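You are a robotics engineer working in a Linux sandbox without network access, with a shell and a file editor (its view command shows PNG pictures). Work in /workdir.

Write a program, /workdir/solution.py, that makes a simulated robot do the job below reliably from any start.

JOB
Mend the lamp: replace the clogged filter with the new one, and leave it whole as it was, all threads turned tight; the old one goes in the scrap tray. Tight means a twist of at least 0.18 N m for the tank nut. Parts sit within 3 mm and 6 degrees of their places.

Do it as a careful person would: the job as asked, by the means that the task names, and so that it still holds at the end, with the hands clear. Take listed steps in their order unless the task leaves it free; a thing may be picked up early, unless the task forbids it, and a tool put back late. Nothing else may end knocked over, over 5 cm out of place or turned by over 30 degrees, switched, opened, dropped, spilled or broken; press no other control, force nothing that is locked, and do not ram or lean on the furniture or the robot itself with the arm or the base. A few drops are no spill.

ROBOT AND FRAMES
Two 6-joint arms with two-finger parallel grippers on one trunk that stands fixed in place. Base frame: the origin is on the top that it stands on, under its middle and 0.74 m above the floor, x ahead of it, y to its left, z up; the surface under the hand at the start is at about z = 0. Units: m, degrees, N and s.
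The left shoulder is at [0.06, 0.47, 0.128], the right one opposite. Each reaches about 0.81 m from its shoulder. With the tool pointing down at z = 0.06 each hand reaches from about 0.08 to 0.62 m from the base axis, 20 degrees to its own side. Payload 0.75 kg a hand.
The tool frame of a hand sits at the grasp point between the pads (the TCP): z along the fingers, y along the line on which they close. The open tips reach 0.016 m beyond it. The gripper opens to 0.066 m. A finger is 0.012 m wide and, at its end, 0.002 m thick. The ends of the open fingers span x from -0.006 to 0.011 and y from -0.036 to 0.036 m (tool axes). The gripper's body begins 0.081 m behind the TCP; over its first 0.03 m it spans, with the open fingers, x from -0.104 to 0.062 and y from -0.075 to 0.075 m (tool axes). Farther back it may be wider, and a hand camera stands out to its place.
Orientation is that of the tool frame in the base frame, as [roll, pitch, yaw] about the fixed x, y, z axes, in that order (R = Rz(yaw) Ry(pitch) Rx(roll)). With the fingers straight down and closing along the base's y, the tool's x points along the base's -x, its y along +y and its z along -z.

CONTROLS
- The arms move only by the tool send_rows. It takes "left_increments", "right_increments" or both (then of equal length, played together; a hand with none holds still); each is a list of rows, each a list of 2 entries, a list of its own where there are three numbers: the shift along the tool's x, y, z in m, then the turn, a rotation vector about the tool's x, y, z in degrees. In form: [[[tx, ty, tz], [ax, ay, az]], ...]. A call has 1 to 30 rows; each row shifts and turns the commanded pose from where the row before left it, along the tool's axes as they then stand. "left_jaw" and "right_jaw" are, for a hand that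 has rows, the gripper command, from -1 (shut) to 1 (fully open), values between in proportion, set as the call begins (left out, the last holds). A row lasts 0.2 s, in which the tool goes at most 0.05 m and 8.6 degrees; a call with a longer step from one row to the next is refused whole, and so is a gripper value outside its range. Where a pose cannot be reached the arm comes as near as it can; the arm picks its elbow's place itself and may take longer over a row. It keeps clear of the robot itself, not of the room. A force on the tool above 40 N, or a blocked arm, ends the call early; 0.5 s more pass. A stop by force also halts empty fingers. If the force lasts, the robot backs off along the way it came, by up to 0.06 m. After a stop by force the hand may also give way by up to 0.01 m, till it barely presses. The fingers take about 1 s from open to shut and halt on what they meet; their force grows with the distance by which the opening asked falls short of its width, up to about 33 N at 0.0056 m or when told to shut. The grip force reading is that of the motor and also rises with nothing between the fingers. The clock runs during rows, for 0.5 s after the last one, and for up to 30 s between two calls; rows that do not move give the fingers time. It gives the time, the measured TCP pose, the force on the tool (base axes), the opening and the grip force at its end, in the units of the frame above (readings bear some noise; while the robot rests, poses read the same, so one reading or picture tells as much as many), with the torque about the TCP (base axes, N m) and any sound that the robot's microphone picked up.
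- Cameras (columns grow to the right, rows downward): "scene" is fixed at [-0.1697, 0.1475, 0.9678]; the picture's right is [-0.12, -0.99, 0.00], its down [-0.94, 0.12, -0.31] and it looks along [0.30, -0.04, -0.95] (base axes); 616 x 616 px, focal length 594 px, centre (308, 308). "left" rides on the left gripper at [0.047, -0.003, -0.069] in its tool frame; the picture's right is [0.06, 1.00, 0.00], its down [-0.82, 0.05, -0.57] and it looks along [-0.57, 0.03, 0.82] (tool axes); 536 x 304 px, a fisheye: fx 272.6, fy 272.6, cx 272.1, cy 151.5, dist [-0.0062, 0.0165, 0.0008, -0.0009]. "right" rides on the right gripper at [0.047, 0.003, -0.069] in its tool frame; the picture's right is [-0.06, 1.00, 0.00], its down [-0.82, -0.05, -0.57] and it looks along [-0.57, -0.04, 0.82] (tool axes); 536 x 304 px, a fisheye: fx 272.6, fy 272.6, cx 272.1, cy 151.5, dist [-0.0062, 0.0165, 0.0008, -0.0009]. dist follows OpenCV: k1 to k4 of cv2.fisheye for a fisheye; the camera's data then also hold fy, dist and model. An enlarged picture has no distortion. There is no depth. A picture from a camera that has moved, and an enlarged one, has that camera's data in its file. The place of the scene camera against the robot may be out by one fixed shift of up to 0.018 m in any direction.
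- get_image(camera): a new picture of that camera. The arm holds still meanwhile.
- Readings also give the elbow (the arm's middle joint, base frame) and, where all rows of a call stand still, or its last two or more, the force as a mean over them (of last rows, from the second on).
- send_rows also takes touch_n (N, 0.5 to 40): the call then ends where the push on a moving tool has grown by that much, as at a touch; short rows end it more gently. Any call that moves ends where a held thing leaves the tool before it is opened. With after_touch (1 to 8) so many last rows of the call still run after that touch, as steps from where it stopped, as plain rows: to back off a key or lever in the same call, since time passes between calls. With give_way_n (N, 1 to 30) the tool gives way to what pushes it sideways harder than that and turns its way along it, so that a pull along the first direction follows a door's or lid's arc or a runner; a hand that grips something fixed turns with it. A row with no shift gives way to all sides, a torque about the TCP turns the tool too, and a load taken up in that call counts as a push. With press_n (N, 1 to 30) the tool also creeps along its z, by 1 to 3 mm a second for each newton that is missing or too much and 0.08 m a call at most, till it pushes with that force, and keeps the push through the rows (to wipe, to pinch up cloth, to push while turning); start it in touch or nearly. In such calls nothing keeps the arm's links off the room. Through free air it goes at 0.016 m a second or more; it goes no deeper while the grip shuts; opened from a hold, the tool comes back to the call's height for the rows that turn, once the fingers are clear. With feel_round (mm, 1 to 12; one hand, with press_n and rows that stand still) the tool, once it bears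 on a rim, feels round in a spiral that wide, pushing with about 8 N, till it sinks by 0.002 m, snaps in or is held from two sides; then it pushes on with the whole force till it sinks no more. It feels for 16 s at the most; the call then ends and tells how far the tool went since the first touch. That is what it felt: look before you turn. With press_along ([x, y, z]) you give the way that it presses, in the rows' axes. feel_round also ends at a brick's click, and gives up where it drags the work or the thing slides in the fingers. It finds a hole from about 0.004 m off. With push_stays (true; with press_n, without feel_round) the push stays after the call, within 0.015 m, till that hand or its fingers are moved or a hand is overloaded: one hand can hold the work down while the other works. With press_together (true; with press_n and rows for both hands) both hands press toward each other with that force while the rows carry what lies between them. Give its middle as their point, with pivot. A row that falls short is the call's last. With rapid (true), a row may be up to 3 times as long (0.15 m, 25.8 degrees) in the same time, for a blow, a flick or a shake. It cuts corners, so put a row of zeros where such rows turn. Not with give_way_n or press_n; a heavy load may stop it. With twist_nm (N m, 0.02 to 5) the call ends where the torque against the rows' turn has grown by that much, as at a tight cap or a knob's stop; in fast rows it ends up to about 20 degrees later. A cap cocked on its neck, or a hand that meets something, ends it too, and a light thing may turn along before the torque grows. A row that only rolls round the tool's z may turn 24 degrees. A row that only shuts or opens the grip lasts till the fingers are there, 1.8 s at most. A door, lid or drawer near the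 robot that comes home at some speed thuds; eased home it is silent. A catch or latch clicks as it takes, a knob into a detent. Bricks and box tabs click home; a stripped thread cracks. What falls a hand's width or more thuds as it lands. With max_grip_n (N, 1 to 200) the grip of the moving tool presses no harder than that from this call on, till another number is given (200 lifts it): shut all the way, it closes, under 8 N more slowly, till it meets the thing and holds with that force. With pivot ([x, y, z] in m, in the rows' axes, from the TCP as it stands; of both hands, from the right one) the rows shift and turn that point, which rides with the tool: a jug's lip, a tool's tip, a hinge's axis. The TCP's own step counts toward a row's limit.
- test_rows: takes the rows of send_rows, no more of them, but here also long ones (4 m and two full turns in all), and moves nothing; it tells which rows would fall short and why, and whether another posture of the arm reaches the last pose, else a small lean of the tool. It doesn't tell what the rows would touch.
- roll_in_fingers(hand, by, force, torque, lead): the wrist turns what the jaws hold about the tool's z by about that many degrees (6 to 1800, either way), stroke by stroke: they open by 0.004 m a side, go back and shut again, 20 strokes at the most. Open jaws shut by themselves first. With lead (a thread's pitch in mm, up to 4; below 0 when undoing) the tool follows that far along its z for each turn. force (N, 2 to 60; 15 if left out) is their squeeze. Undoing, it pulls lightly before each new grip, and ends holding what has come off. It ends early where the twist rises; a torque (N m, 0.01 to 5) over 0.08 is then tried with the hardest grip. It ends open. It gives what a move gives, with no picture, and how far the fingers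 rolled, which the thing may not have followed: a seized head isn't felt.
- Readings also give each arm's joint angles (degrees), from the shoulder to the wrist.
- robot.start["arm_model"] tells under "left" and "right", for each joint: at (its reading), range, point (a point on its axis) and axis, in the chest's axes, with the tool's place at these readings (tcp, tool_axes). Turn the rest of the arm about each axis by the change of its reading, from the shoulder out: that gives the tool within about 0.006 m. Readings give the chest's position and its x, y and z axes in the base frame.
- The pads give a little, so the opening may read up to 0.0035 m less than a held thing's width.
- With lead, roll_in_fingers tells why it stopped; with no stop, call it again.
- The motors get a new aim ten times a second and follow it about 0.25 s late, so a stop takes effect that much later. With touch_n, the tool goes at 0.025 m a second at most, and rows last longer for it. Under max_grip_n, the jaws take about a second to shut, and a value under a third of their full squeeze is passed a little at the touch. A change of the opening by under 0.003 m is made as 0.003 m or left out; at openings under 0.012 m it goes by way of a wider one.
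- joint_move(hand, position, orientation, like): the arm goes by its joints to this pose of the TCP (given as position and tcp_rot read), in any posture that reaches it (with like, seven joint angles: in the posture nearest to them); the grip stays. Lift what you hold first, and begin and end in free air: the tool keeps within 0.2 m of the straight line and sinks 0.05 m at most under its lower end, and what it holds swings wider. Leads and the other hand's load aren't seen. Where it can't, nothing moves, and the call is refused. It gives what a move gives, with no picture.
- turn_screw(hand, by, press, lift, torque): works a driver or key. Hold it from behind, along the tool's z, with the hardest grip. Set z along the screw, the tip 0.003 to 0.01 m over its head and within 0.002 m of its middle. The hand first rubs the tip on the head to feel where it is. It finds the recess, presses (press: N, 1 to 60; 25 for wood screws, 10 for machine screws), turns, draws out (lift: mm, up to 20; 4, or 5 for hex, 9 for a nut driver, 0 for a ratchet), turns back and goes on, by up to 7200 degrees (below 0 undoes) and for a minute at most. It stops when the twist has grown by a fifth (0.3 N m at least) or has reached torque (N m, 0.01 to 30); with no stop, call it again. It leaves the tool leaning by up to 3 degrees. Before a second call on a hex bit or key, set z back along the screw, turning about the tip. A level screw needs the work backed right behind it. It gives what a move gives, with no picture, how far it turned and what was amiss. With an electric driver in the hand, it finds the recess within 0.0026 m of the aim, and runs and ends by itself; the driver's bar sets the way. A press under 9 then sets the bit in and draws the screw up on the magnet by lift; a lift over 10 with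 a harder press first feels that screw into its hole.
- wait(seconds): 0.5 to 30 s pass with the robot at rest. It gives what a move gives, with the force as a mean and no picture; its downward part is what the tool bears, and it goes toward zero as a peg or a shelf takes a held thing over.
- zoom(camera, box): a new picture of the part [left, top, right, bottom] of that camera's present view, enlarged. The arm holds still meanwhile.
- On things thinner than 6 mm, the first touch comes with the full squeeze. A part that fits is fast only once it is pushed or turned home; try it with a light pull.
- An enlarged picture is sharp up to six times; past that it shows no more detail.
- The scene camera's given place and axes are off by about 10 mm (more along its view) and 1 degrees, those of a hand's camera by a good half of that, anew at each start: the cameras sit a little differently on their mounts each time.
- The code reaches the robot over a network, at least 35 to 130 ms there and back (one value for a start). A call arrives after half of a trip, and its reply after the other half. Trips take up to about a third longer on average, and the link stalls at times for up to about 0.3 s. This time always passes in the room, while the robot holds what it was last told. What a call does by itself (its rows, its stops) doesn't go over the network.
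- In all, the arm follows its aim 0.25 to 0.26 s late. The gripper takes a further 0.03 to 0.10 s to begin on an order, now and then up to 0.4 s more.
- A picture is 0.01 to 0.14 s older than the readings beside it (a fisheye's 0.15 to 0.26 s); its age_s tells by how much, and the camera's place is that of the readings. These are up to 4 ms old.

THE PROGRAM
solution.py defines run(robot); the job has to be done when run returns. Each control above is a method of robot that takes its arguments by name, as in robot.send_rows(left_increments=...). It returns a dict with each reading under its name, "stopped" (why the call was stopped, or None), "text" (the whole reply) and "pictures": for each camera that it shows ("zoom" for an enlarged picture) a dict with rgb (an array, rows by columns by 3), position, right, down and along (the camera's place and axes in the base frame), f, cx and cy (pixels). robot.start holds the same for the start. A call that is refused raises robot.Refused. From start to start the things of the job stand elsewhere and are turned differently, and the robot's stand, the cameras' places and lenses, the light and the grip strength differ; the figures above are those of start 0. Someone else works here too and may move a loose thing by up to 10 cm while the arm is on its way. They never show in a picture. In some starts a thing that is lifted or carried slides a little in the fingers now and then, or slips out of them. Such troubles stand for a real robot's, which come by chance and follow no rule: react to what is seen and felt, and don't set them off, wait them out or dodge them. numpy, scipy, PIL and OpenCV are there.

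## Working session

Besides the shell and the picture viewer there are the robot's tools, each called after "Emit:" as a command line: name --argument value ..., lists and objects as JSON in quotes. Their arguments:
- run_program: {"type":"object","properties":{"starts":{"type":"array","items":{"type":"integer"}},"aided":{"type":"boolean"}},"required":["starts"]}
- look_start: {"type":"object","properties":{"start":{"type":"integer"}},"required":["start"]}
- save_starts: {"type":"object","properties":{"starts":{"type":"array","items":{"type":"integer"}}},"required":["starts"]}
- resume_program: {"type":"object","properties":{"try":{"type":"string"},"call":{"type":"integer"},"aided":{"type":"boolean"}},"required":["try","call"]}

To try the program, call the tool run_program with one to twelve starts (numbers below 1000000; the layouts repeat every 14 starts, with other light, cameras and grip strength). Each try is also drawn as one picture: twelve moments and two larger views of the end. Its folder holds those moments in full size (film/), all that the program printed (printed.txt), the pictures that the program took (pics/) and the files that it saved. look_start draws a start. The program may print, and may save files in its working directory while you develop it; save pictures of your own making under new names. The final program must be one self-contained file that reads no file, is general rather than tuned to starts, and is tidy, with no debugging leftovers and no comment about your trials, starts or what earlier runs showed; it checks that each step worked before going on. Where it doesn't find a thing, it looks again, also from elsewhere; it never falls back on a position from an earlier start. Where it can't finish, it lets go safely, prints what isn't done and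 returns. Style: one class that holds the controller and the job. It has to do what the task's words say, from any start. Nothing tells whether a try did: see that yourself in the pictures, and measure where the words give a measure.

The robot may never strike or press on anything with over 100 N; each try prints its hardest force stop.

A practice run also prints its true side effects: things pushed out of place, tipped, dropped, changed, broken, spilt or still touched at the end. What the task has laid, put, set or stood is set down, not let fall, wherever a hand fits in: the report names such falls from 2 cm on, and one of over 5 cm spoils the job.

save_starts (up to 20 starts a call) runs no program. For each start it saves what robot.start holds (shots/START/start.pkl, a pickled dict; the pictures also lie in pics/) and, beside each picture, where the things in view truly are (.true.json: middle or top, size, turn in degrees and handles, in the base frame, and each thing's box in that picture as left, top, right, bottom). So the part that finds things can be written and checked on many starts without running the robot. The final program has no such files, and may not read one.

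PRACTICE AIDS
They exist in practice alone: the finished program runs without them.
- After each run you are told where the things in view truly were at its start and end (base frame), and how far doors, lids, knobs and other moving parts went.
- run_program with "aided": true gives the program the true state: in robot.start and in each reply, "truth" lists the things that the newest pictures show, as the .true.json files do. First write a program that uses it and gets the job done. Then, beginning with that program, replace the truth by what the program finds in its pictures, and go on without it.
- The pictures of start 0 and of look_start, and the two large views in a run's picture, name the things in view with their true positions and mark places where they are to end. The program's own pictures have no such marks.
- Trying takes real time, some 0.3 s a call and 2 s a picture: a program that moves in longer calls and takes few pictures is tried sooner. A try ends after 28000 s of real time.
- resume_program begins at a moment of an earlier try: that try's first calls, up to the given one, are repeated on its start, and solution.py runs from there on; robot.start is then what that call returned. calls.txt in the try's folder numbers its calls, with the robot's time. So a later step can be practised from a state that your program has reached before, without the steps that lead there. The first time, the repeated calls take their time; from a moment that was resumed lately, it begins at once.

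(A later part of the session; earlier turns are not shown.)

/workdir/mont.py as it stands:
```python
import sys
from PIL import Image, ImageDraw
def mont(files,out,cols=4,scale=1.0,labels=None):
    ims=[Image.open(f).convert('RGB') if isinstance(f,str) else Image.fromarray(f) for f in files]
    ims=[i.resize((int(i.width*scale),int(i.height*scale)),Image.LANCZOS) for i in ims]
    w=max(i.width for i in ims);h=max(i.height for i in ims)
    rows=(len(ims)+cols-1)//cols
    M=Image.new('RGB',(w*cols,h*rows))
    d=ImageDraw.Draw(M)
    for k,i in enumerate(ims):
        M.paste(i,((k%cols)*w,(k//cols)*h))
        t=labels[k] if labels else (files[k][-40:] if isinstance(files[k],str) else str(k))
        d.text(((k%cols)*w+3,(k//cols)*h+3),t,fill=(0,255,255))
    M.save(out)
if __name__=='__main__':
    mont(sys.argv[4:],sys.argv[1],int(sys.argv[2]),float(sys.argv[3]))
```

View /workdir/m1.png

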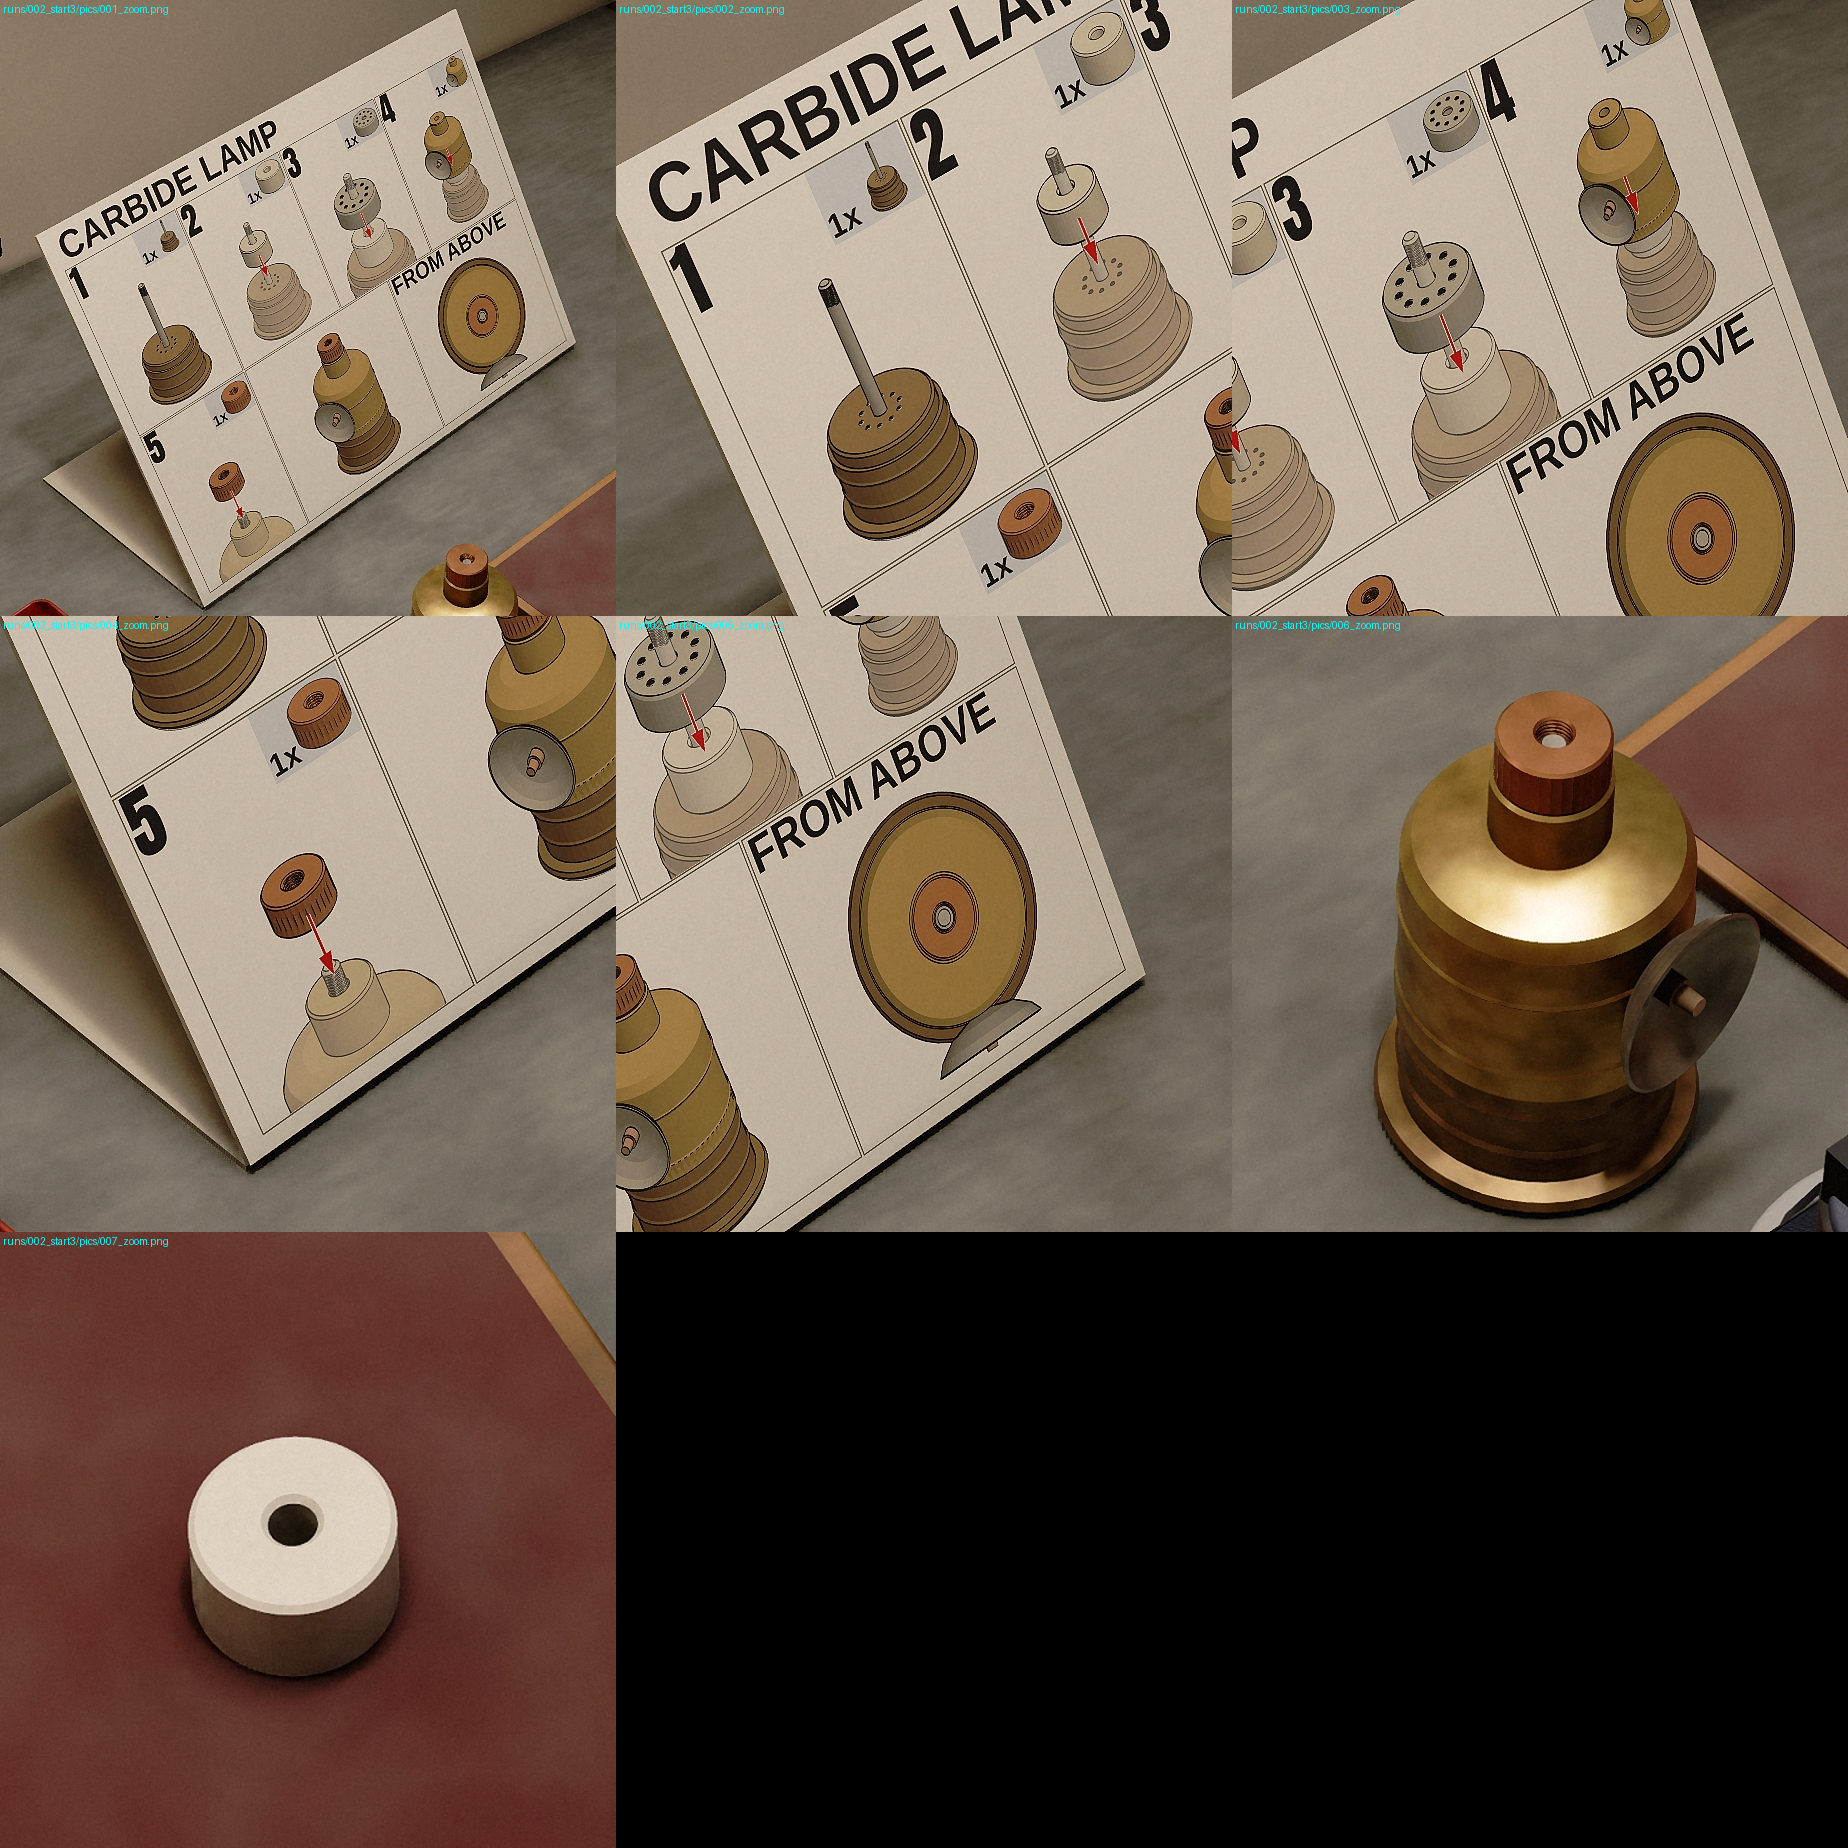

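```bash
cd /workdir; cat > lib.py <<'E'
import numpy as np, os, pickle
from scipy.spatial.transform import Rotation as Rot
np.set_printoptions(precision=4,suppress=True,linewidth=170)
def rpy(r): return Rot.from_euler('xyz',r,degrees=True).as_matrix()
def down(yaw):
    # tool z down, tool x toward heading yaw
    c,s=np.cos(np.radians(yaw)),np.sin(np.radians(yaw))
    x=np.array([c,s,0]);z=np.array([0,0,-1.]);return np.column_stack([x,np.cross(z,x),z])
class B:
    def __init__(s,robot):
        s.r=robot; s.last=dict(robot.start); s.n=0; s.log=[]
    def call(s,name,**k):
        r=getattr(s.r,name)(**k); s.n+=1
        s.last.update(r); s.log.append((name,k,r)); return r
    def pose(s,h): return np.array(s.last[h+'_position']),rpy(s.last[h+'_tcp_rot'])
    def rows(s,p0,R0,p1,R1,v=0.03,w=7,nmin=1):
        rv=Rot.from_matrix(R0.T@R1).as_rotvec()
        n=int(max(nmin,np.ceil(np.linalg.norm(p1-p0)/v),np.ceil(np.degrees(np.linalg.norm(rv))/w)))
        out=[];R=R0.copy();dR=Rot.from_rotvec(rv/n).as_matrix()
        for i in range(n):
            out.append([(R.T@(p1-p0)/n).tolist(),np.degrees(rv/n).tolist()]);R=R@dR
        return out
    def move(s,h,p,R=None,v=0.03,w=7,**k):
        p0,R0=s.pose(h)
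        if R is None: R=R0
        rows=s.rows(p0,R0,np.array(p,float),R,v,w)
        for i in range(0,len(rows),30):
            r=s.call('send_rows',**{h+'_increments':rows[i:i+30]},**k)
        p1,R1=s.pose(h)
        print(s.n,'move',h,'aim',np.array(p),'err mm',(p1-p)*1000,'rot',Rot.from_matrix(R1@R.T).as_rotvec(degrees=True),'F',s.last[h+'_force'],r['stopped'])
        return r
    def shift(s,h,d,n=1,rv=(0,0,0),**k):
        p0,R0=s.pose(h)
        r=s.call('send_rows',**{h+'_increments':[[(R0.T@np.array(d)/n).tolist(),(R0.T@np.array(rv,float)/n).tolist()]]*n},**k)
        p1,R1=s.pose(h)
        print(s.n,'shift',h,np.array(d)*1000,'went',(p1-p0)*1000,'at',p1,'F',s.last[h+'_force'],'w',s.last[h+'_grip_width'],r['stopped'])
        return r
    def jaw(s,h,j,**k):
        r=s.call('send_rows',**{h+'_increments':[[[0,0,0],[0,0,0]]],h+'_jaw':j},**k)
        print(s.n,'jaw',h,j,s.last[h+'_grip_width'],s.last[h+'_grasp_force'],s.last[h+'_position'],s.last[h+'_force'])
        return r
    def pic(s,c): return s.call('get_image',camera=c)['pictures'][c]
    def thing(s,name):
        return [t for t in s.last['truth'] if t['name']==name][0]
    def zoom_at(s,pic,cam,P,half):
        d=np.array(P)-pic['position'];z=d@pic['along']
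        u=pic['cx']+pic['f']*(d@pic['right'])/z;v=pic['cy']+pic['f']*(d@pic['down'])/z;h=pic['f']*half/z
        return s.call('zoom',camera=cam,box=[int(u-h),int(v-h),int(u+h),int(v+h)])['pictures']['zoom']
E
cat > solution.py <<'E'
import sys,os
sys.path.insert(0,'/workdir')
print(os.getcwd())
from lib import *
def run(robot):
    b=B(robot)
    L=np.array(b.thing('tank nut')['centre'])
    h='right'
    r=b.move(h,[L[0]+0.05,L[1]-0.03,0.24],down(180))
    print(r['text']); print(r.keys())
    for i in range(3):
        b.move(h,[L[0],L[1],0.20],down(180))
    b.pic(h); b.pic('scene')
    for i in range(3):
        b.shift(h,[0,0,0])
    for i in range(6):
        b.shift(h,[0.001,0,0])
    for i in range(6):
        b.shift(h,[-0.001,0,0])
    for i in range(6):
        b.shift(h,[0,0.001,0])
    for i in range(6):
        b.shift(h,[0,-0.001,0])
    for i in range(6):
        b.shift(h,[0,0,0.001])
    for i in range(6):
        b.shift(h,[0,0,-0.001])
    for i in range(2):
        b.move(h,[L[0],L[1],0.16],down(180))
    b.pic(h)
    r=b.call('zoom',camera=h,box=[168,0,368,200]);print(r['text'],{k:(v if k!='rgb' else v.shape) for k,v in r['pictures']['zoom'].items()})
    b.zoom_at(robot.start['pictures']['scene'],'scene',L,0.1)
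    b.jaw(h,-1)
    b.pic(h)
    print(b.last['truth'])
E
```

```text
(no output)
```

Emit:
run_program --starts '[0]' --aided true

```text
start 0: the program ran to its end; ended at 38 s after 52 calls; force stops 0; side effects: none; picture: runs/003_start0/film.png
truly, at the start (base frame, m): carbide pot middle [0.166, -0.025, 0.064], turned -160.0 degrees; filter middle [0.009, 0.206, 0.021], turned -47.0 degrees; water tank middle [0.164, -0.02, 0.079], turned -160.0 degrees; tank nut middle [0.166, -0.025, 0.125], turned -160.0 degrees; scrap tray top [0.317, 0.166, 0.004], turned -103.0 degrees; carbide lamp leaflet middle [0.424, -0.16, 0.133], turned -83.0 degrees; scrap tray middle [0.317, 0.166, 0.011], turned -103.0 degrees; carbide lamp parts board middle [0.134, -0.235, 0.005], turned -99.0 degrees; carbide lamp parts board middle [0.076, 0.23, 0.005], turned -83.0 degrees
truly, at the end (base frame, m): carbide pot middle [0.166, -0.025, 0.064], turned -160.0 degrees; filter middle [0.009, 0.206, 0.021], turned -47.0 degrees; water tank middle [0.164, -0.02, 0.079], turned -160.0 degrees; tank nut middle [0.166, -0.025, 0.125], turned -160.0 degrees; scrap tray top [0.317, 0.166, 0.004], turned -103.0 degrees; carbide lamp parts board middle [0.134, -0.235, 0.005], turned -99.0 degrees; carbide lamp leaflet middle [0.424, -0.16, 0.133], turned -83.0 degrees; scrap tray middle [0.317, 0.166, 0.011], turned -103.0 degrees; carbide lamp parts board middle [0.076, 0.23, 0.005], turned -83.0 degrees
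 0. -1.] went [ 0.  -0.1  0. ] at [ 0.1645 -0.0266  0.2013] F [-0.4, -1.3, -2.2] w 0.066 None
41 shift right [ 0.  0. -1.] went [0.  0.2 0.4] at [ 0.1645 -0.0264  0.2017] F [-1.7, -7.2, -5.1] w 0.066 None
42 shift right [ 0.  0. -1.] went [0. 0. 0.] at [ 0.1645 -0.0264  0.2017] F [0.1, -1.1, -1.4] w 0.066 None
43 shift right [ 0.  0. -1.] went [0.1 0.4 0. ] at [ 0.1646 -0.026   0.2017] F [-0.1, 3.6, 0.6] w 0.066 None
44 shift right [ 0.  0. -1.] went [0.3 0.7 0. ] at [ 0.1649 -0.0253  0.2017] F [1.8, 11.8, 5.7] w 0.066 None
45 shift right [ 0.  0. -1.] went [ 0.  -0.1 -0.5] at [ 0.1649 -0.0254  0.2012] F [3.2, 10.5, 5.7] w 0.066 None
46 move right aim [ 0.166 -0.025  0.16 ] err mm [-0.1 -0.5  4.4] rot [ 0.1999 -0.1002 -0.0998] F [1.6, 7.1, 4.2] None
47 move right aim [ 0.166 -0.025  0.16 ] err mm [-0.1  0.2  1.3] rot [ 0.4999 -0.1004 -0.0996] F [2.2, 5.6, 4.3] None
2.27 times; it has an f, cx and cy of its own {'position': array([ 0.1173, -0.0228,  0.2297]), 'right': array([0.0616, 0.998 , 0.0099]), 'down': array([ 0.8161, -0.0561,  0.5753]), 'along': array([ 0.5747, -0.0273, -0.818 ]), 'f': 619.7, 'cx': 280.0, 'cy': 413.1, 'age_s': 0.206, 'rgb': (536, 536, 3)}
51 jaw right -1 0.0 24.2 [0.1659, -0.0252, 0.1596] [-0.2, -1.3, 1.8]
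[{'name': 'carbide pot', 'centre': [0.166, -0.025, 0.064], 'size': [0.082, 0.082, 0.128], 'yaw': -160.0, 'tilt': 0, 'foot_top_z': [0.0, 0.128]}, {'name': 'filter', 'centre': [0.009, 0.206, 0.021], 'size': [0.038, 0.038, 0.022], 'yaw': -47.0, 'tilt': 0, 'foot_top_z': [0.01, 0.032]}, {'name': 'water tank', 'centre': [0.164, -0.02, 0.079], 'size': [0.072, 0.083, 0.078], 'yaw': -160.0, 'tilt': 0, 'foot_top_z': [0.04, 0.118]}, {'name': 'tank nut', 'centre': [0.166, -0.025, 0.125], 'size': [0.028, 0.028, 0.014], 'yaw': -160.0, 'tilt': 0, 'foot_top_z': [0.118, 0.132]}, {'name': 'scrap tray', 'top': [0.317, 0.166, 0.004], 'size': [0.12, 0.09], 'yaw': -103.0}, {'name': 'carbide lamp parts board', 'centre': [0.134, -0.235, 0.005], 'size': [0.22, 0.24, 0.01], 'yaw': -99.0, 'tilt': 0, 'foot_top_z': [0.0, 0.01]}, {'name': 'carbide lamp leaflet', 'centre': [0.424, -0.16, 0.133], 'size': [0.42, 0.193, 0.265], 'yaw': -83.0, 'tilt': 0, 'foot_top_z': [0.0, 0.265]}, {'name': 'scrap tray', 'centre': [0.317, 0.166, 0.011], 'size': [0.13, 0.1, 0.022], 'yaw': -103.0, 'tilt': 0, 'foot_top_z': [0.0, 0.022]}, {'name': 'carbide lamp parts board', 'centre': [0.076, 0.23, 0.005], 'size': [0.22, 0.24, 0.01], 'yaw': -83.0, 'tilt': 0, 'foot_top_z': [0.0, 0.01]}]
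```

```bash
cd /workdir; cat runs/003_start0/printed.txt | cut -c1-200 | head -90; ls runs/003_start0/pics; python3 mont.py m1.png 3 1 runs/003_start0/pics/0[0-9][1-9]*.png
```

```text
/workdir/runs/003_start0
1 move right aim [ 0.216 -0.055  0.24 ] err mm [ 4.1  3.6 -9.6] rot [-1.2996  0.2023 -0.1977] F [6.4, 17.8, 6.6] None
t: 1.6
left_position: [0.3089, 0.1758, 0.2999]
left_tcp_rot: [179.3, -0.3, -179.9]
left_force: [-0.2, 1.5, -1.3]
left_torque: [-0.16, -0.03, -0.07]
left_grip_width: 0.066
left_grasp_force: 0.1
left_joint angles: [49.9, 7.8, 0.0, 66.3, -0.2, 106.7, 49.8]
left_elbow: [0.1242, 0.394, 0.4168]
right_position: [0.2201, -0.0514, 0.2304]
right_tcp_rot: [-178.7, -0.2, 179.8]
right_force: [6.4, 17.8, 6.6]
right_torque: [-0.31, 0.1, -0.03]
right_grip_width: 0.066
right_grasp_force: 0.0
right_joint angles: [69.2, 19.3, 0.0, 63.3, -0.2, 98.7, 69.3]
right_elbow: [0.1149, -0.3251, 0.392]
right joints allow a turn about the tool's z of: [100.0, -240.0]
chest position: [0.0001, -0.0001, 0.128]
chest axes: [[1.0, 0.0, 0.0], [0.0, 1.0, 0.0], [0.0, 0.0, 1.0]]
dict_keys(['stopped', 'text', 't', 'left_position', 'left_tcp_rot', 'left_force', 'left_torque', 'left_grip_width', 'left_grasp_force', 'left_joint angles', 'left_elbow', 'right_position', 'right_tcp_
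2 move right aim [ 0.166 -0.025  0.2  ] err mm [-1.2 -1.6  4.4] rot [ 0.2014 -0.3993  0.4007] F [3.5, 14.1, 5.0] None
3 move right aim [ 0.166 -0.025  0.2  ] err mm [-1.8 -0.4  3.1] rot [ 0.6    -0.4     0.0021] F [3.6, 11.7, 5.1] None
4 move right aim [ 0.166 -0.025  0.2  ] err mm [-1.9 -0.7  2.3] rot [ 0.6     0.1    -0.0005] F [-1.1, -2.7, -2.2] None
7 shift right [0 0 0] went [ 0.3 -0.1  0. ] at [ 0.1644 -0.0258  0.2023] F [-0.5, -1.8, -1.5] w 0.066 None
8 shift right [0 0 0] went [0. 0. 0.] at [ 0.1644 -0.0258  0.2023] F [-0.4, -2.2, -1.0] w 0.066 None
9 shift right [0 0 0] went [0. 0. 0.] at [ 0.1644 -0.0258  0.2023] F [-2.2, -1.9, -2.0] w 0.066 None
10 shift right [1. 0. 0.] went [0.2 0.  0.1] at [ 0.1646 -0.0258  0.2024] F [-2.2, -7.1, -4.3] w 0.066 None
11 shift right [1. 0. 0.] went [ 1.3 -0.3 -0.1] at [ 0.1659 -0.0261  0.2023] F [-1.9, -7.1, -4.0] w 0.066 None
12 shift right [1. 0. 0.] went [ 0.7 -1.   0. ] at [ 0.1666 -0.0271  0.2023] F [-2.7, -9.9, -6.5] w 0.066 None
13 shift right [1. 0. 0.] went [ 1.3 -0.2  0.1] at [ 0.1679 -0.0273  0.2024] F [-2.6, -5.2, -4.5] w 0.066 None
14 shift right [1. 0. 0.] went [0.4 0.1 0.5] at [ 0.1683 -0.0272  0.2029] F [-3.0, -11.0, -7.2] w 0.066 None
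15 shift right [1. 0. 0.] went [ 1.5 -0.4  0.2] at [ 0.1698 -0.0276  0.2031] F [-3.0, -12.0, -6.7] w 0.066 None
16 shift right [-1.  0.  0.] went [0. 0. 0.] at [ 0.1698 -0.0276  0.2031] F [-3.4, -11.3, -6.5] w 0.066 None
17 shift right [-1.  0.  0.] went [0. 0. 0.] at [ 0.1698 -0.0276  0.2031] F [-1.3, -1.8, -1.3] w 0.066 None
18 shift right [-1.  0.  0.] went [-0.1  0.1  0. ] at [ 0.1697 -0.0275  0.2031] F [0.2, -0.1, -0.1] w 0.066 None
19 shift right [-1.  0.  0.] went [-1.   0.5 -0.1] at [ 0.1687 -0.027   0.203 ] F [-0.4, -0.4, -0.3] w 0.066 None
20 shift right [-1.  0.  0.] went [-1.6  0.2  0. ] at [ 0.1671 -0.0268  0.203 ] F [0.8, 0.6, -0.2] w 0.066 None
21 shift right [-1.  0.  0.] went [-0.4  0.1  0. ] at [ 0.1667 -0.0267  0.203 ] F [0.4, -0.5, 0.1] w 0.066 None
22 shift right [0. 1. 0.] went [-0.3  0.1  0. ] at [ 0.1664 -0.0266  0.203 ] F [-1.3, -9.7, -4.7] w 0.066 None
23 shift right [0. 1. 0.] went [-0.3  0.7  1.1] at [ 0.1661 -0.0259  0.2041] F [-2.2, -12.8, -7.0] w 0.066 None
24 shift right [0. 1. 0.] went [-0.2  0.6  1.3] at [ 0.1659 -0.0253  0.2054] F [-2.9, -13.9, -7.1] w 0.066 None
25 shift right [0. 1. 0.] went [0.3 1.1 0.2] at [ 0.1662 -0.0242  0.2056] F [-2.6, -15.0, -5.7] w 0.066 None
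26 shift right [0. 1. 0.] went [-0.4  0.4  0.4] at [ 0.1658 -0.0238  0.206 ] F [-3.3, -15.5, -7.1] w 0.066 None
27 shift right [0. 1. 0.] went [0.3 1.3 0.5] at [ 0.1661 -0.0225  0.2065] F [-2.9, -14.8, -6.9] w 0.066 None
28 shift right [ 0. -1.  0.] went [0. 0. 0.] at [ 0.1661 -0.0225  0.2065] F [-3.8, -14.4, -6.0] w 0.066 None
29 shift right [ 0. -1.  0.] went [-0.3  0.1  0. ] at [ 0.1658 -0.0224  0.2065] F [2.0, 1.7, 3.0] w 0.066 None
30 shift right [ 0. -1.  0.] went [-0.2 -0.6 -0.9] at [ 0.1656 -0.023   0.2056] F [1.8, 5.9, 4.9] w 0.066 None
31 shift right [ 0. -1.  0.] went [-0.3 -0.7 -1.5] at [ 0.1653 -0.0237  0.2041] F [2.3, 7.2, 5.0] w 0.066 None
32 shift right [ 0. -1.  0.] went [-0.3 -1.  -2.6] at [ 0.165  -0.0247  0.2015] F [2.3, 9.1, 4.5] w 0.066 None
33 shift right [ 0. -1.  0.] went [ 0.1 -0.3 -1.1] at [ 0.1651 -0.025   0.2004] F [3.0, 10.9, 5.0] w 0.066 None
34 shift right [0. 0. 1.] went [0. 0. 0.] at [ 0.1651 -0.025   0.2004] F [1.9, 7.5, 2.7] w 0.066 None
35 shift right [0. 0. 1.] went [0. 0. 0.] at [ 0.1651 -0.025   0.2004] F [0.5, 2.2, -0.2] w 0.066 None
36 shift right [0. 0. 1.] went [-0.1 -0.8 -0.1] at [ 0.165  -0.0258  0.2003] F [-1.1, -3.8, -5.1] w 0.066 None
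37 shift right [0. 0. 1.] went [-0.1 -0.4  0. ] at [ 0.1649 -0.0262  0.2003] F [0.1, 3.0, -2.6] w 0.066 None
38 shift right [0. 0. 1.] went [-0.3 -0.2  0. ] at [ 0.1646 -0.0264  0.2003] F [-1.1, -2.0, -4.8] w 0.066 None
39 shift right [0. 0. 1.] went [-0.1 -0.1  1. ] at [ 0.1645 -0.0265  0.2013] F [-2.1, -6.5, -6.5] w 0.066 None
40 shift right [ 0.  0. -1.] went [ 0.  -0.1  0. ] at [ 0.1645 -0.0266  0.2013] F [-0.4, -1.3, -2.2] w 0.066 None
41 shift right [ 0.  0. -1.] went [0.  0.2 0.4] at [ 0.1645 -0.0264  0.2017] F [-1.7, -7.2, -5.1] w 0.066 None
42 shift right [ 0.  0. -1.] went [0. 0. 0.] at [ 0.1645 -0.0264  0.2017] F [0.1, -1.1, -1.4] w 0.066 None
43 shift right [ 0.  0. -1.] went [0.1 0.4 0. ] at [ 0.1646 -0.026   0.2017] F [-0.1, 3.6, 0.6] w 0.066 None
44 shift right [ 0.  0. -1.] went [0.3 0.7 0. ] at [ 0.1649 -0.0253  0.2017] F [1.8, 11.8, 5.7] w 0.066 None
45 shift right [ 0.  0. -1.] went [ 0.  -0.1 -0.5] at [ 0.1649 -0.0254  0.2012] F [3.2, 10.5, 5.7] w 0.066 None
46 move right aim [ 0.166 -0.025  0.16 ] err mm [-0.1 -0.5  4.4] rot [ 0.1999 -0.1002 -0.0998] F [1.6, 7.1, 4.2] None
47 move right aim [ 0.166 -0.025  0.16 ] err mm [-0.1  0.2  1.3] rot [ 0.4999 -0.1004 -0.0996] F [2.2, 5.6, 4.3] None
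2.27 times; it has an f, cx and cy of its own {'position': array([ 0.1173, -0.0228,  0.2297]), 'right': array([0.0616, 0.998 , 0.0099]), 'down': array([ 0.8161, -0.0561,  0.5753]), 'along': array([ 0.
51 jaw right -1 0.0 24.2 [0.1659, -0.0252, 0.1596] [-0.2, -1.3, 1.8]
[{'name': 'carbide pot', 'centre': [0.166, -0.025, 0.064], 'size': [0.082, 0.082, 0.128], 'yaw': -160.0, 'tilt': 0, 'foot_top_z': [0.0, 0.128]}, {'name': 'filter', 'centre': [0.009, 0.206, 0.021], 'si
000_left.json
000_left.png
000_right.json
000_right.png
000_scene.json
000_scene.png
005_right.json
005_right.png
006_scene.json
006_scene.png
053_right.json
053_right.png
054_zoom.json
054_zoom.png
055_zoom.json
055_zoom.png
058_right.json
058_right.png
```

View /workdir/m1.png

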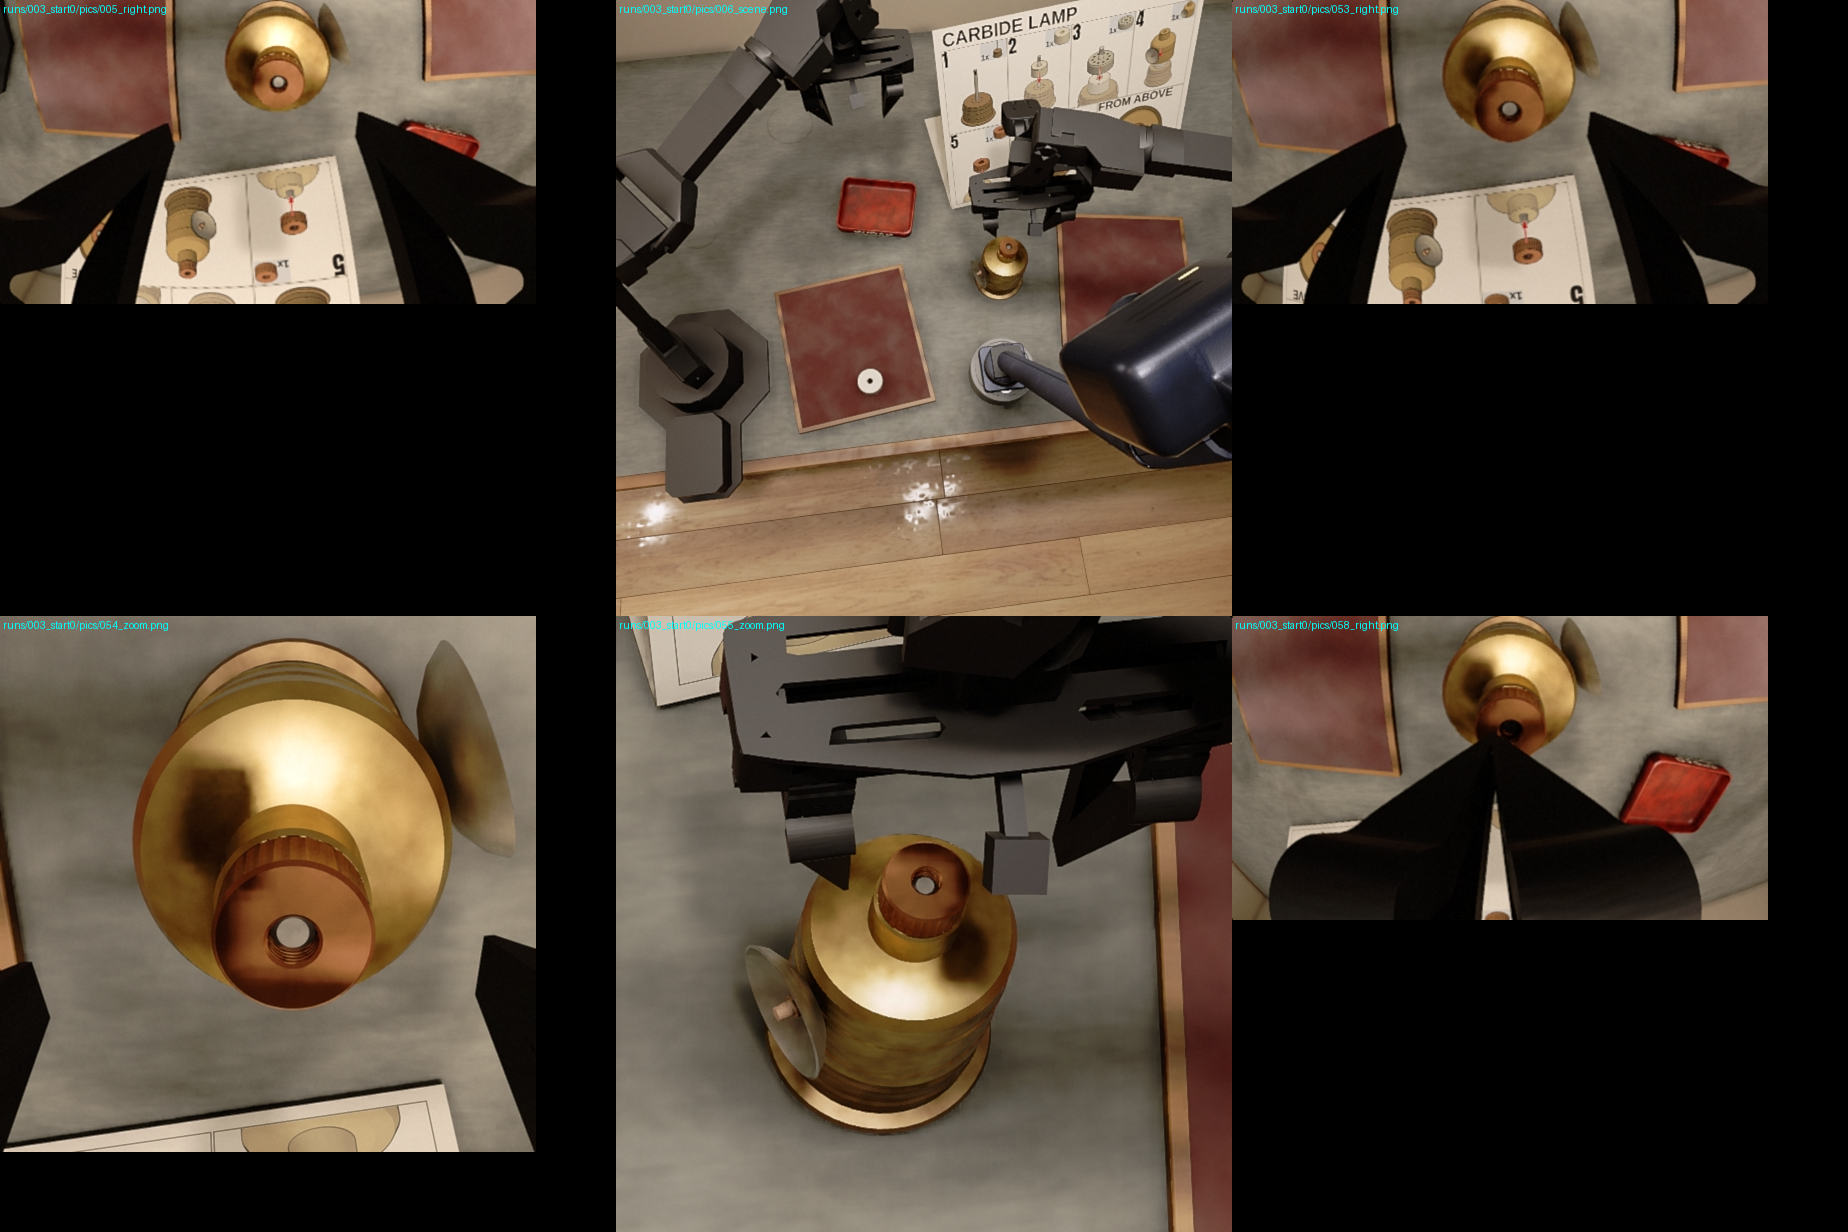

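```bash
cd /workdir; cat > solution.py <<'E'
import sys,os
sys.path.insert(0,'/workdir')
from lib import *
def run(robot):
    b=B(robot)
    L=np.array(b.thing('tank nut')['centre'])
    sc=robot.start['pictures']['scene']
    h='right'
    r=b.move(h,[L[0],L[1],0.22],down(180))
    for i in range(2):
        b.move(h,[L[0],L[1],0.17],down(180))
    b.move('left',[L[0]+0.02,L[1]+0.16,0.13],rpy([180,0,90])@Rot.from_euler('y',-50,degrees=True).as_matrix()*0+down(90)@Rot.from_euler('y',-40,degrees=True).as_matrix())
    b.pic('left')
    for i in range(3):
        b.move(h,[L[0],L[1],0.136],down(180))
    b.pic(h); b.pic('left');b.zoom_at(sc,'scene',L,0.1)
    b.jaw(h,-1)
    b.pic(h); b.pic('left')
    r=b.call('roll_in_fingers',hand=h,by=-180,force=30,lead=-1.25)
    print(r['text'])
    b.pic(h); b.pic('left');b.pic('scene')
    print(b.last['truth'])
E
```

```text
(no output)
```

Emit:
run_program --starts '[0]' --aided true

```text
start 0: the program ran to its end; ended at 33 s after 18 calls; force stops 0; side effects: none; picture: runs/004_start0/film.png
truly, at the start (base frame, m): carbide pot middle [0.166, -0.025, 0.064], turned -160.0 degrees; filter middle [0.009, 0.206, 0.021], turned -47.0 degrees; water tank middle [0.164, -0.02, 0.079], turned -160.0 degrees; tank nut middle [0.166, -0.025, 0.125], turned -160.0 degrees; scrap tray top [0.317, 0.166, 0.004], turned -103.0 degrees; carbide lamp leaflet middle [0.424, -0.16, 0.133], turned -83.0 degrees; scrap tray middle [0.317, 0.166, 0.011], turned -103.0 degrees; carbide lamp parts board middle [0.134, -0.235, 0.005], turned -99.0 degrees; carbide lamp parts board middle [0.076, 0.23, 0.005], turned -83.0 degrees
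truly, at the end (base frame, m): carbide pot middle [0.17, -0.039, 0.064], turned -101.0 degrees; filter middle [0.009, 0.206, 0.021], turned -47.0 degrees; water tank middle [0.164, -0.038, 0.079], turned -100.0 degrees; tank nut middle [0.17, -0.039, 0.125], turned 17.0 degrees; scrap tray top [0.317, 0.166, 0.004], turned -103.0 degrees; scrap tray middle [0.317, 0.166, 0.011], turned -103.0 degrees; carbide lamp parts board middle [0.076, 0.23, 0.005], turned -83.0 degrees; carbide lamp parts board middle [0.134, -0.235, 0.005], turned -99.0 degrees; carbide lamp leaflet middle [0.424, -0.16, 0.133], turned -83.0 degrees
 -0.1552] F [1.5, -1.0, 4.2] None
6 move right aim [ 0.166 -0.025  0.136] err mm [-1.7 -1.1  6.2] rot [ 0.7008 -0.2982  0.3018] F [1.6, 11.7, 3.2] None
7 move right aim [ 0.166 -0.025  0.136] err mm [-0.3 -1.4  4.7] rot [ 0.9001  0.0992 -0.1008] F [-1.6, -1.3, 0.3] None
8 move right aim [ 0.166 -0.025  0.136] err mm [ 1.1 -0.7  3. ] rot [ 0.6   -0.2    0.001] F [-3.4, -13.9, -3.2] None
12 jaw right -1 0.027 32.9 [0.1672, -0.0249, 0.1392] [-0.2, -1.5, 0.4]
t: 32.8
left_position: [0.1851, 0.1353, 0.1347]
left_tcp_rot: [179.2, 40.3, 89.1]
left_force: [-1.2, 2.7, -3.0]
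left_mean force: [-1.06, 2.1, -2.58]
left_torque: [-0.22, -0.13, 0.15]
left_grip_width: 0.066
left_grasp_force: 0.0
left_joint angles: [58.9, -15.3, 0.0, 134.4, 39.9, 31.0, -61.0]
left_elbow: [0.049, 0.4889, 0.4329]
right_position: [0.1652, -0.0316, 0.1409]
right_tcp_rot: [179.6, 0.4, 9.1]
right_force: [1.4, 5.2, 1.7]
right_mean force: [1.41, 5.17, 1.96]
right_torque: [-0.07, 0.09, -0.02]
right_grip_width: 0.0418
right_grasp_force: 0.0
right_joint angles: [76.4, 19.6, 0.0, 80.0, 0.2, 80.9, -112.8]
right_elbow: [0.097, -0.3181, 0.3911]
chest position: [0.0001, -0.0001, 0.128]
chest axes: [[1.0, 0.0, 0.0], [0.0, 1.0, 0.0], [0.0, 0.0, 1.0]]
fingers rolled: -180.0
strokes: 3
[{'name': 'carbide pot', 'centre': [0.17, -0.039, 0.064], 'size': [0.082, 0.082, 0.128], 'yaw': -101.0, 'tilt': 0, 'foot_top_z': [0.0, 0.128]}, {'name': 'filter', 'centre': [0.009, 0.206, 0.021], 'size': [0.038, 0.038, 0.022], 'yaw': -47.0, 'tilt': 0, 'foot_top_z': [0.01, 0.032]}, {'name': 'water tank', 'centre': [0.164, -0.038, 0.079], 'size': [0.072, 0.083, 0.078], 'yaw': -100.0, 'tilt': 0, 'foot_top_z': [0.04, 0.118]}, {'name': 'tank nut', 'centre': [0.17, -0.039, 0.125], 'size': [0.028, 0.028, 0.014], 'yaw': 17.0, 'tilt': 0, 'foot_top_z': [0.118, 0.132]}, {'name': 'scrap tray', 'top': [0.317, 0.166, 0.004], 'size': [0.12, 0.09], 'yaw': -103.0}, {'name': 'scrap tray', 'centre': [0.317, 0.166, 0.011], 'size': [0.13, 0.1, 0.022], 'yaw': -103.0, 'tilt': 0, 'foot_top_z': [0.0, 0.022]}, {'name': 'carbide lamp parts board', 'centre': [0.076, 0.23, 0.005], 'size': [0.22, 0.24, 0.01], 'yaw': -83.0, 'tilt': 0, 'foot_top_z': [0.0, 0.01]}, {'name': 'carbide lamp parts board', 'centre': [0.134, -0.235, 0.005], 'size': [0.22, 0.24, 0.01], 'yaw': -99.0, 'tilt': 0, 'foot_top_z': [0.0, 0.01]}, {'name': 'carbide lamp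 leaflet', 'centre': [0.424, -0.16, 0.133], 'size': [0.42, 0.193, 0.265], 'yaw': -83.0, 'tilt': 0, 'foot_top_z': [0.0, 0.265]}]
```

```bash
cd /workdir; head -12 runs/004_start0/printed.txt | cut -c1-200; python3 mont.py m1.png 3 1 $(ls runs/004_start0/pics/*.png | grep -v /000)
```

```text
1 move right aim [ 0.166 -0.025  0.22 ] err mm [  3.1   2.5 -10.5] rot [-1.6003  0.1972  0.2028] F [4.3, 19.2, 5.7] None
2 move right aim [ 0.166 -0.025  0.17 ] err mm [-0.9  0.3  0.2] rot [-0.0005 -0.3    -0.2   ] F [4.3, 16.8, 3.0] None
3 move right aim [ 0.166 -0.025  0.17 ] err mm [-1.1  0.  -0.3] rot [ 0.0995 -0.3002 -0.1997] F [4.3, 17.2, 4.5] None
4 move left aim [0.186 0.135 0.13 ] err mm [ 0.1 -0.5  5.9] rot [-0.3053 -0.7622 -0.1552] F [1.5, -1.0, 4.2] None
6 move right aim [ 0.166 -0.025  0.136] err mm [-1.7 -1.1  6.2] rot [ 0.7008 -0.2982  0.3018] F [1.6, 11.7, 3.2] None
7 move right aim [ 0.166 -0.025  0.136] err mm [-0.3 -1.4  4.7] rot [ 0.9001  0.0992 -0.1008] F [-1.6, -1.3, 0.3] None
8 move right aim [ 0.166 -0.025  0.136] err mm [ 1.1 -0.7  3. ] rot [ 0.6   -0.2    0.001] F [-3.4, -13.9, -3.2] None
12 jaw right -1 0.027 32.9 [0.1672, -0.0249, 0.1392] [-0.2, -1.5, 0.4]
t: 32.8
left_position: [0.1851, 0.1353, 0.1347]
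left_tcp_rot: [179.2, 40.3, 89.1]
left_force: [-1.2, 2.7, -3.0]
```

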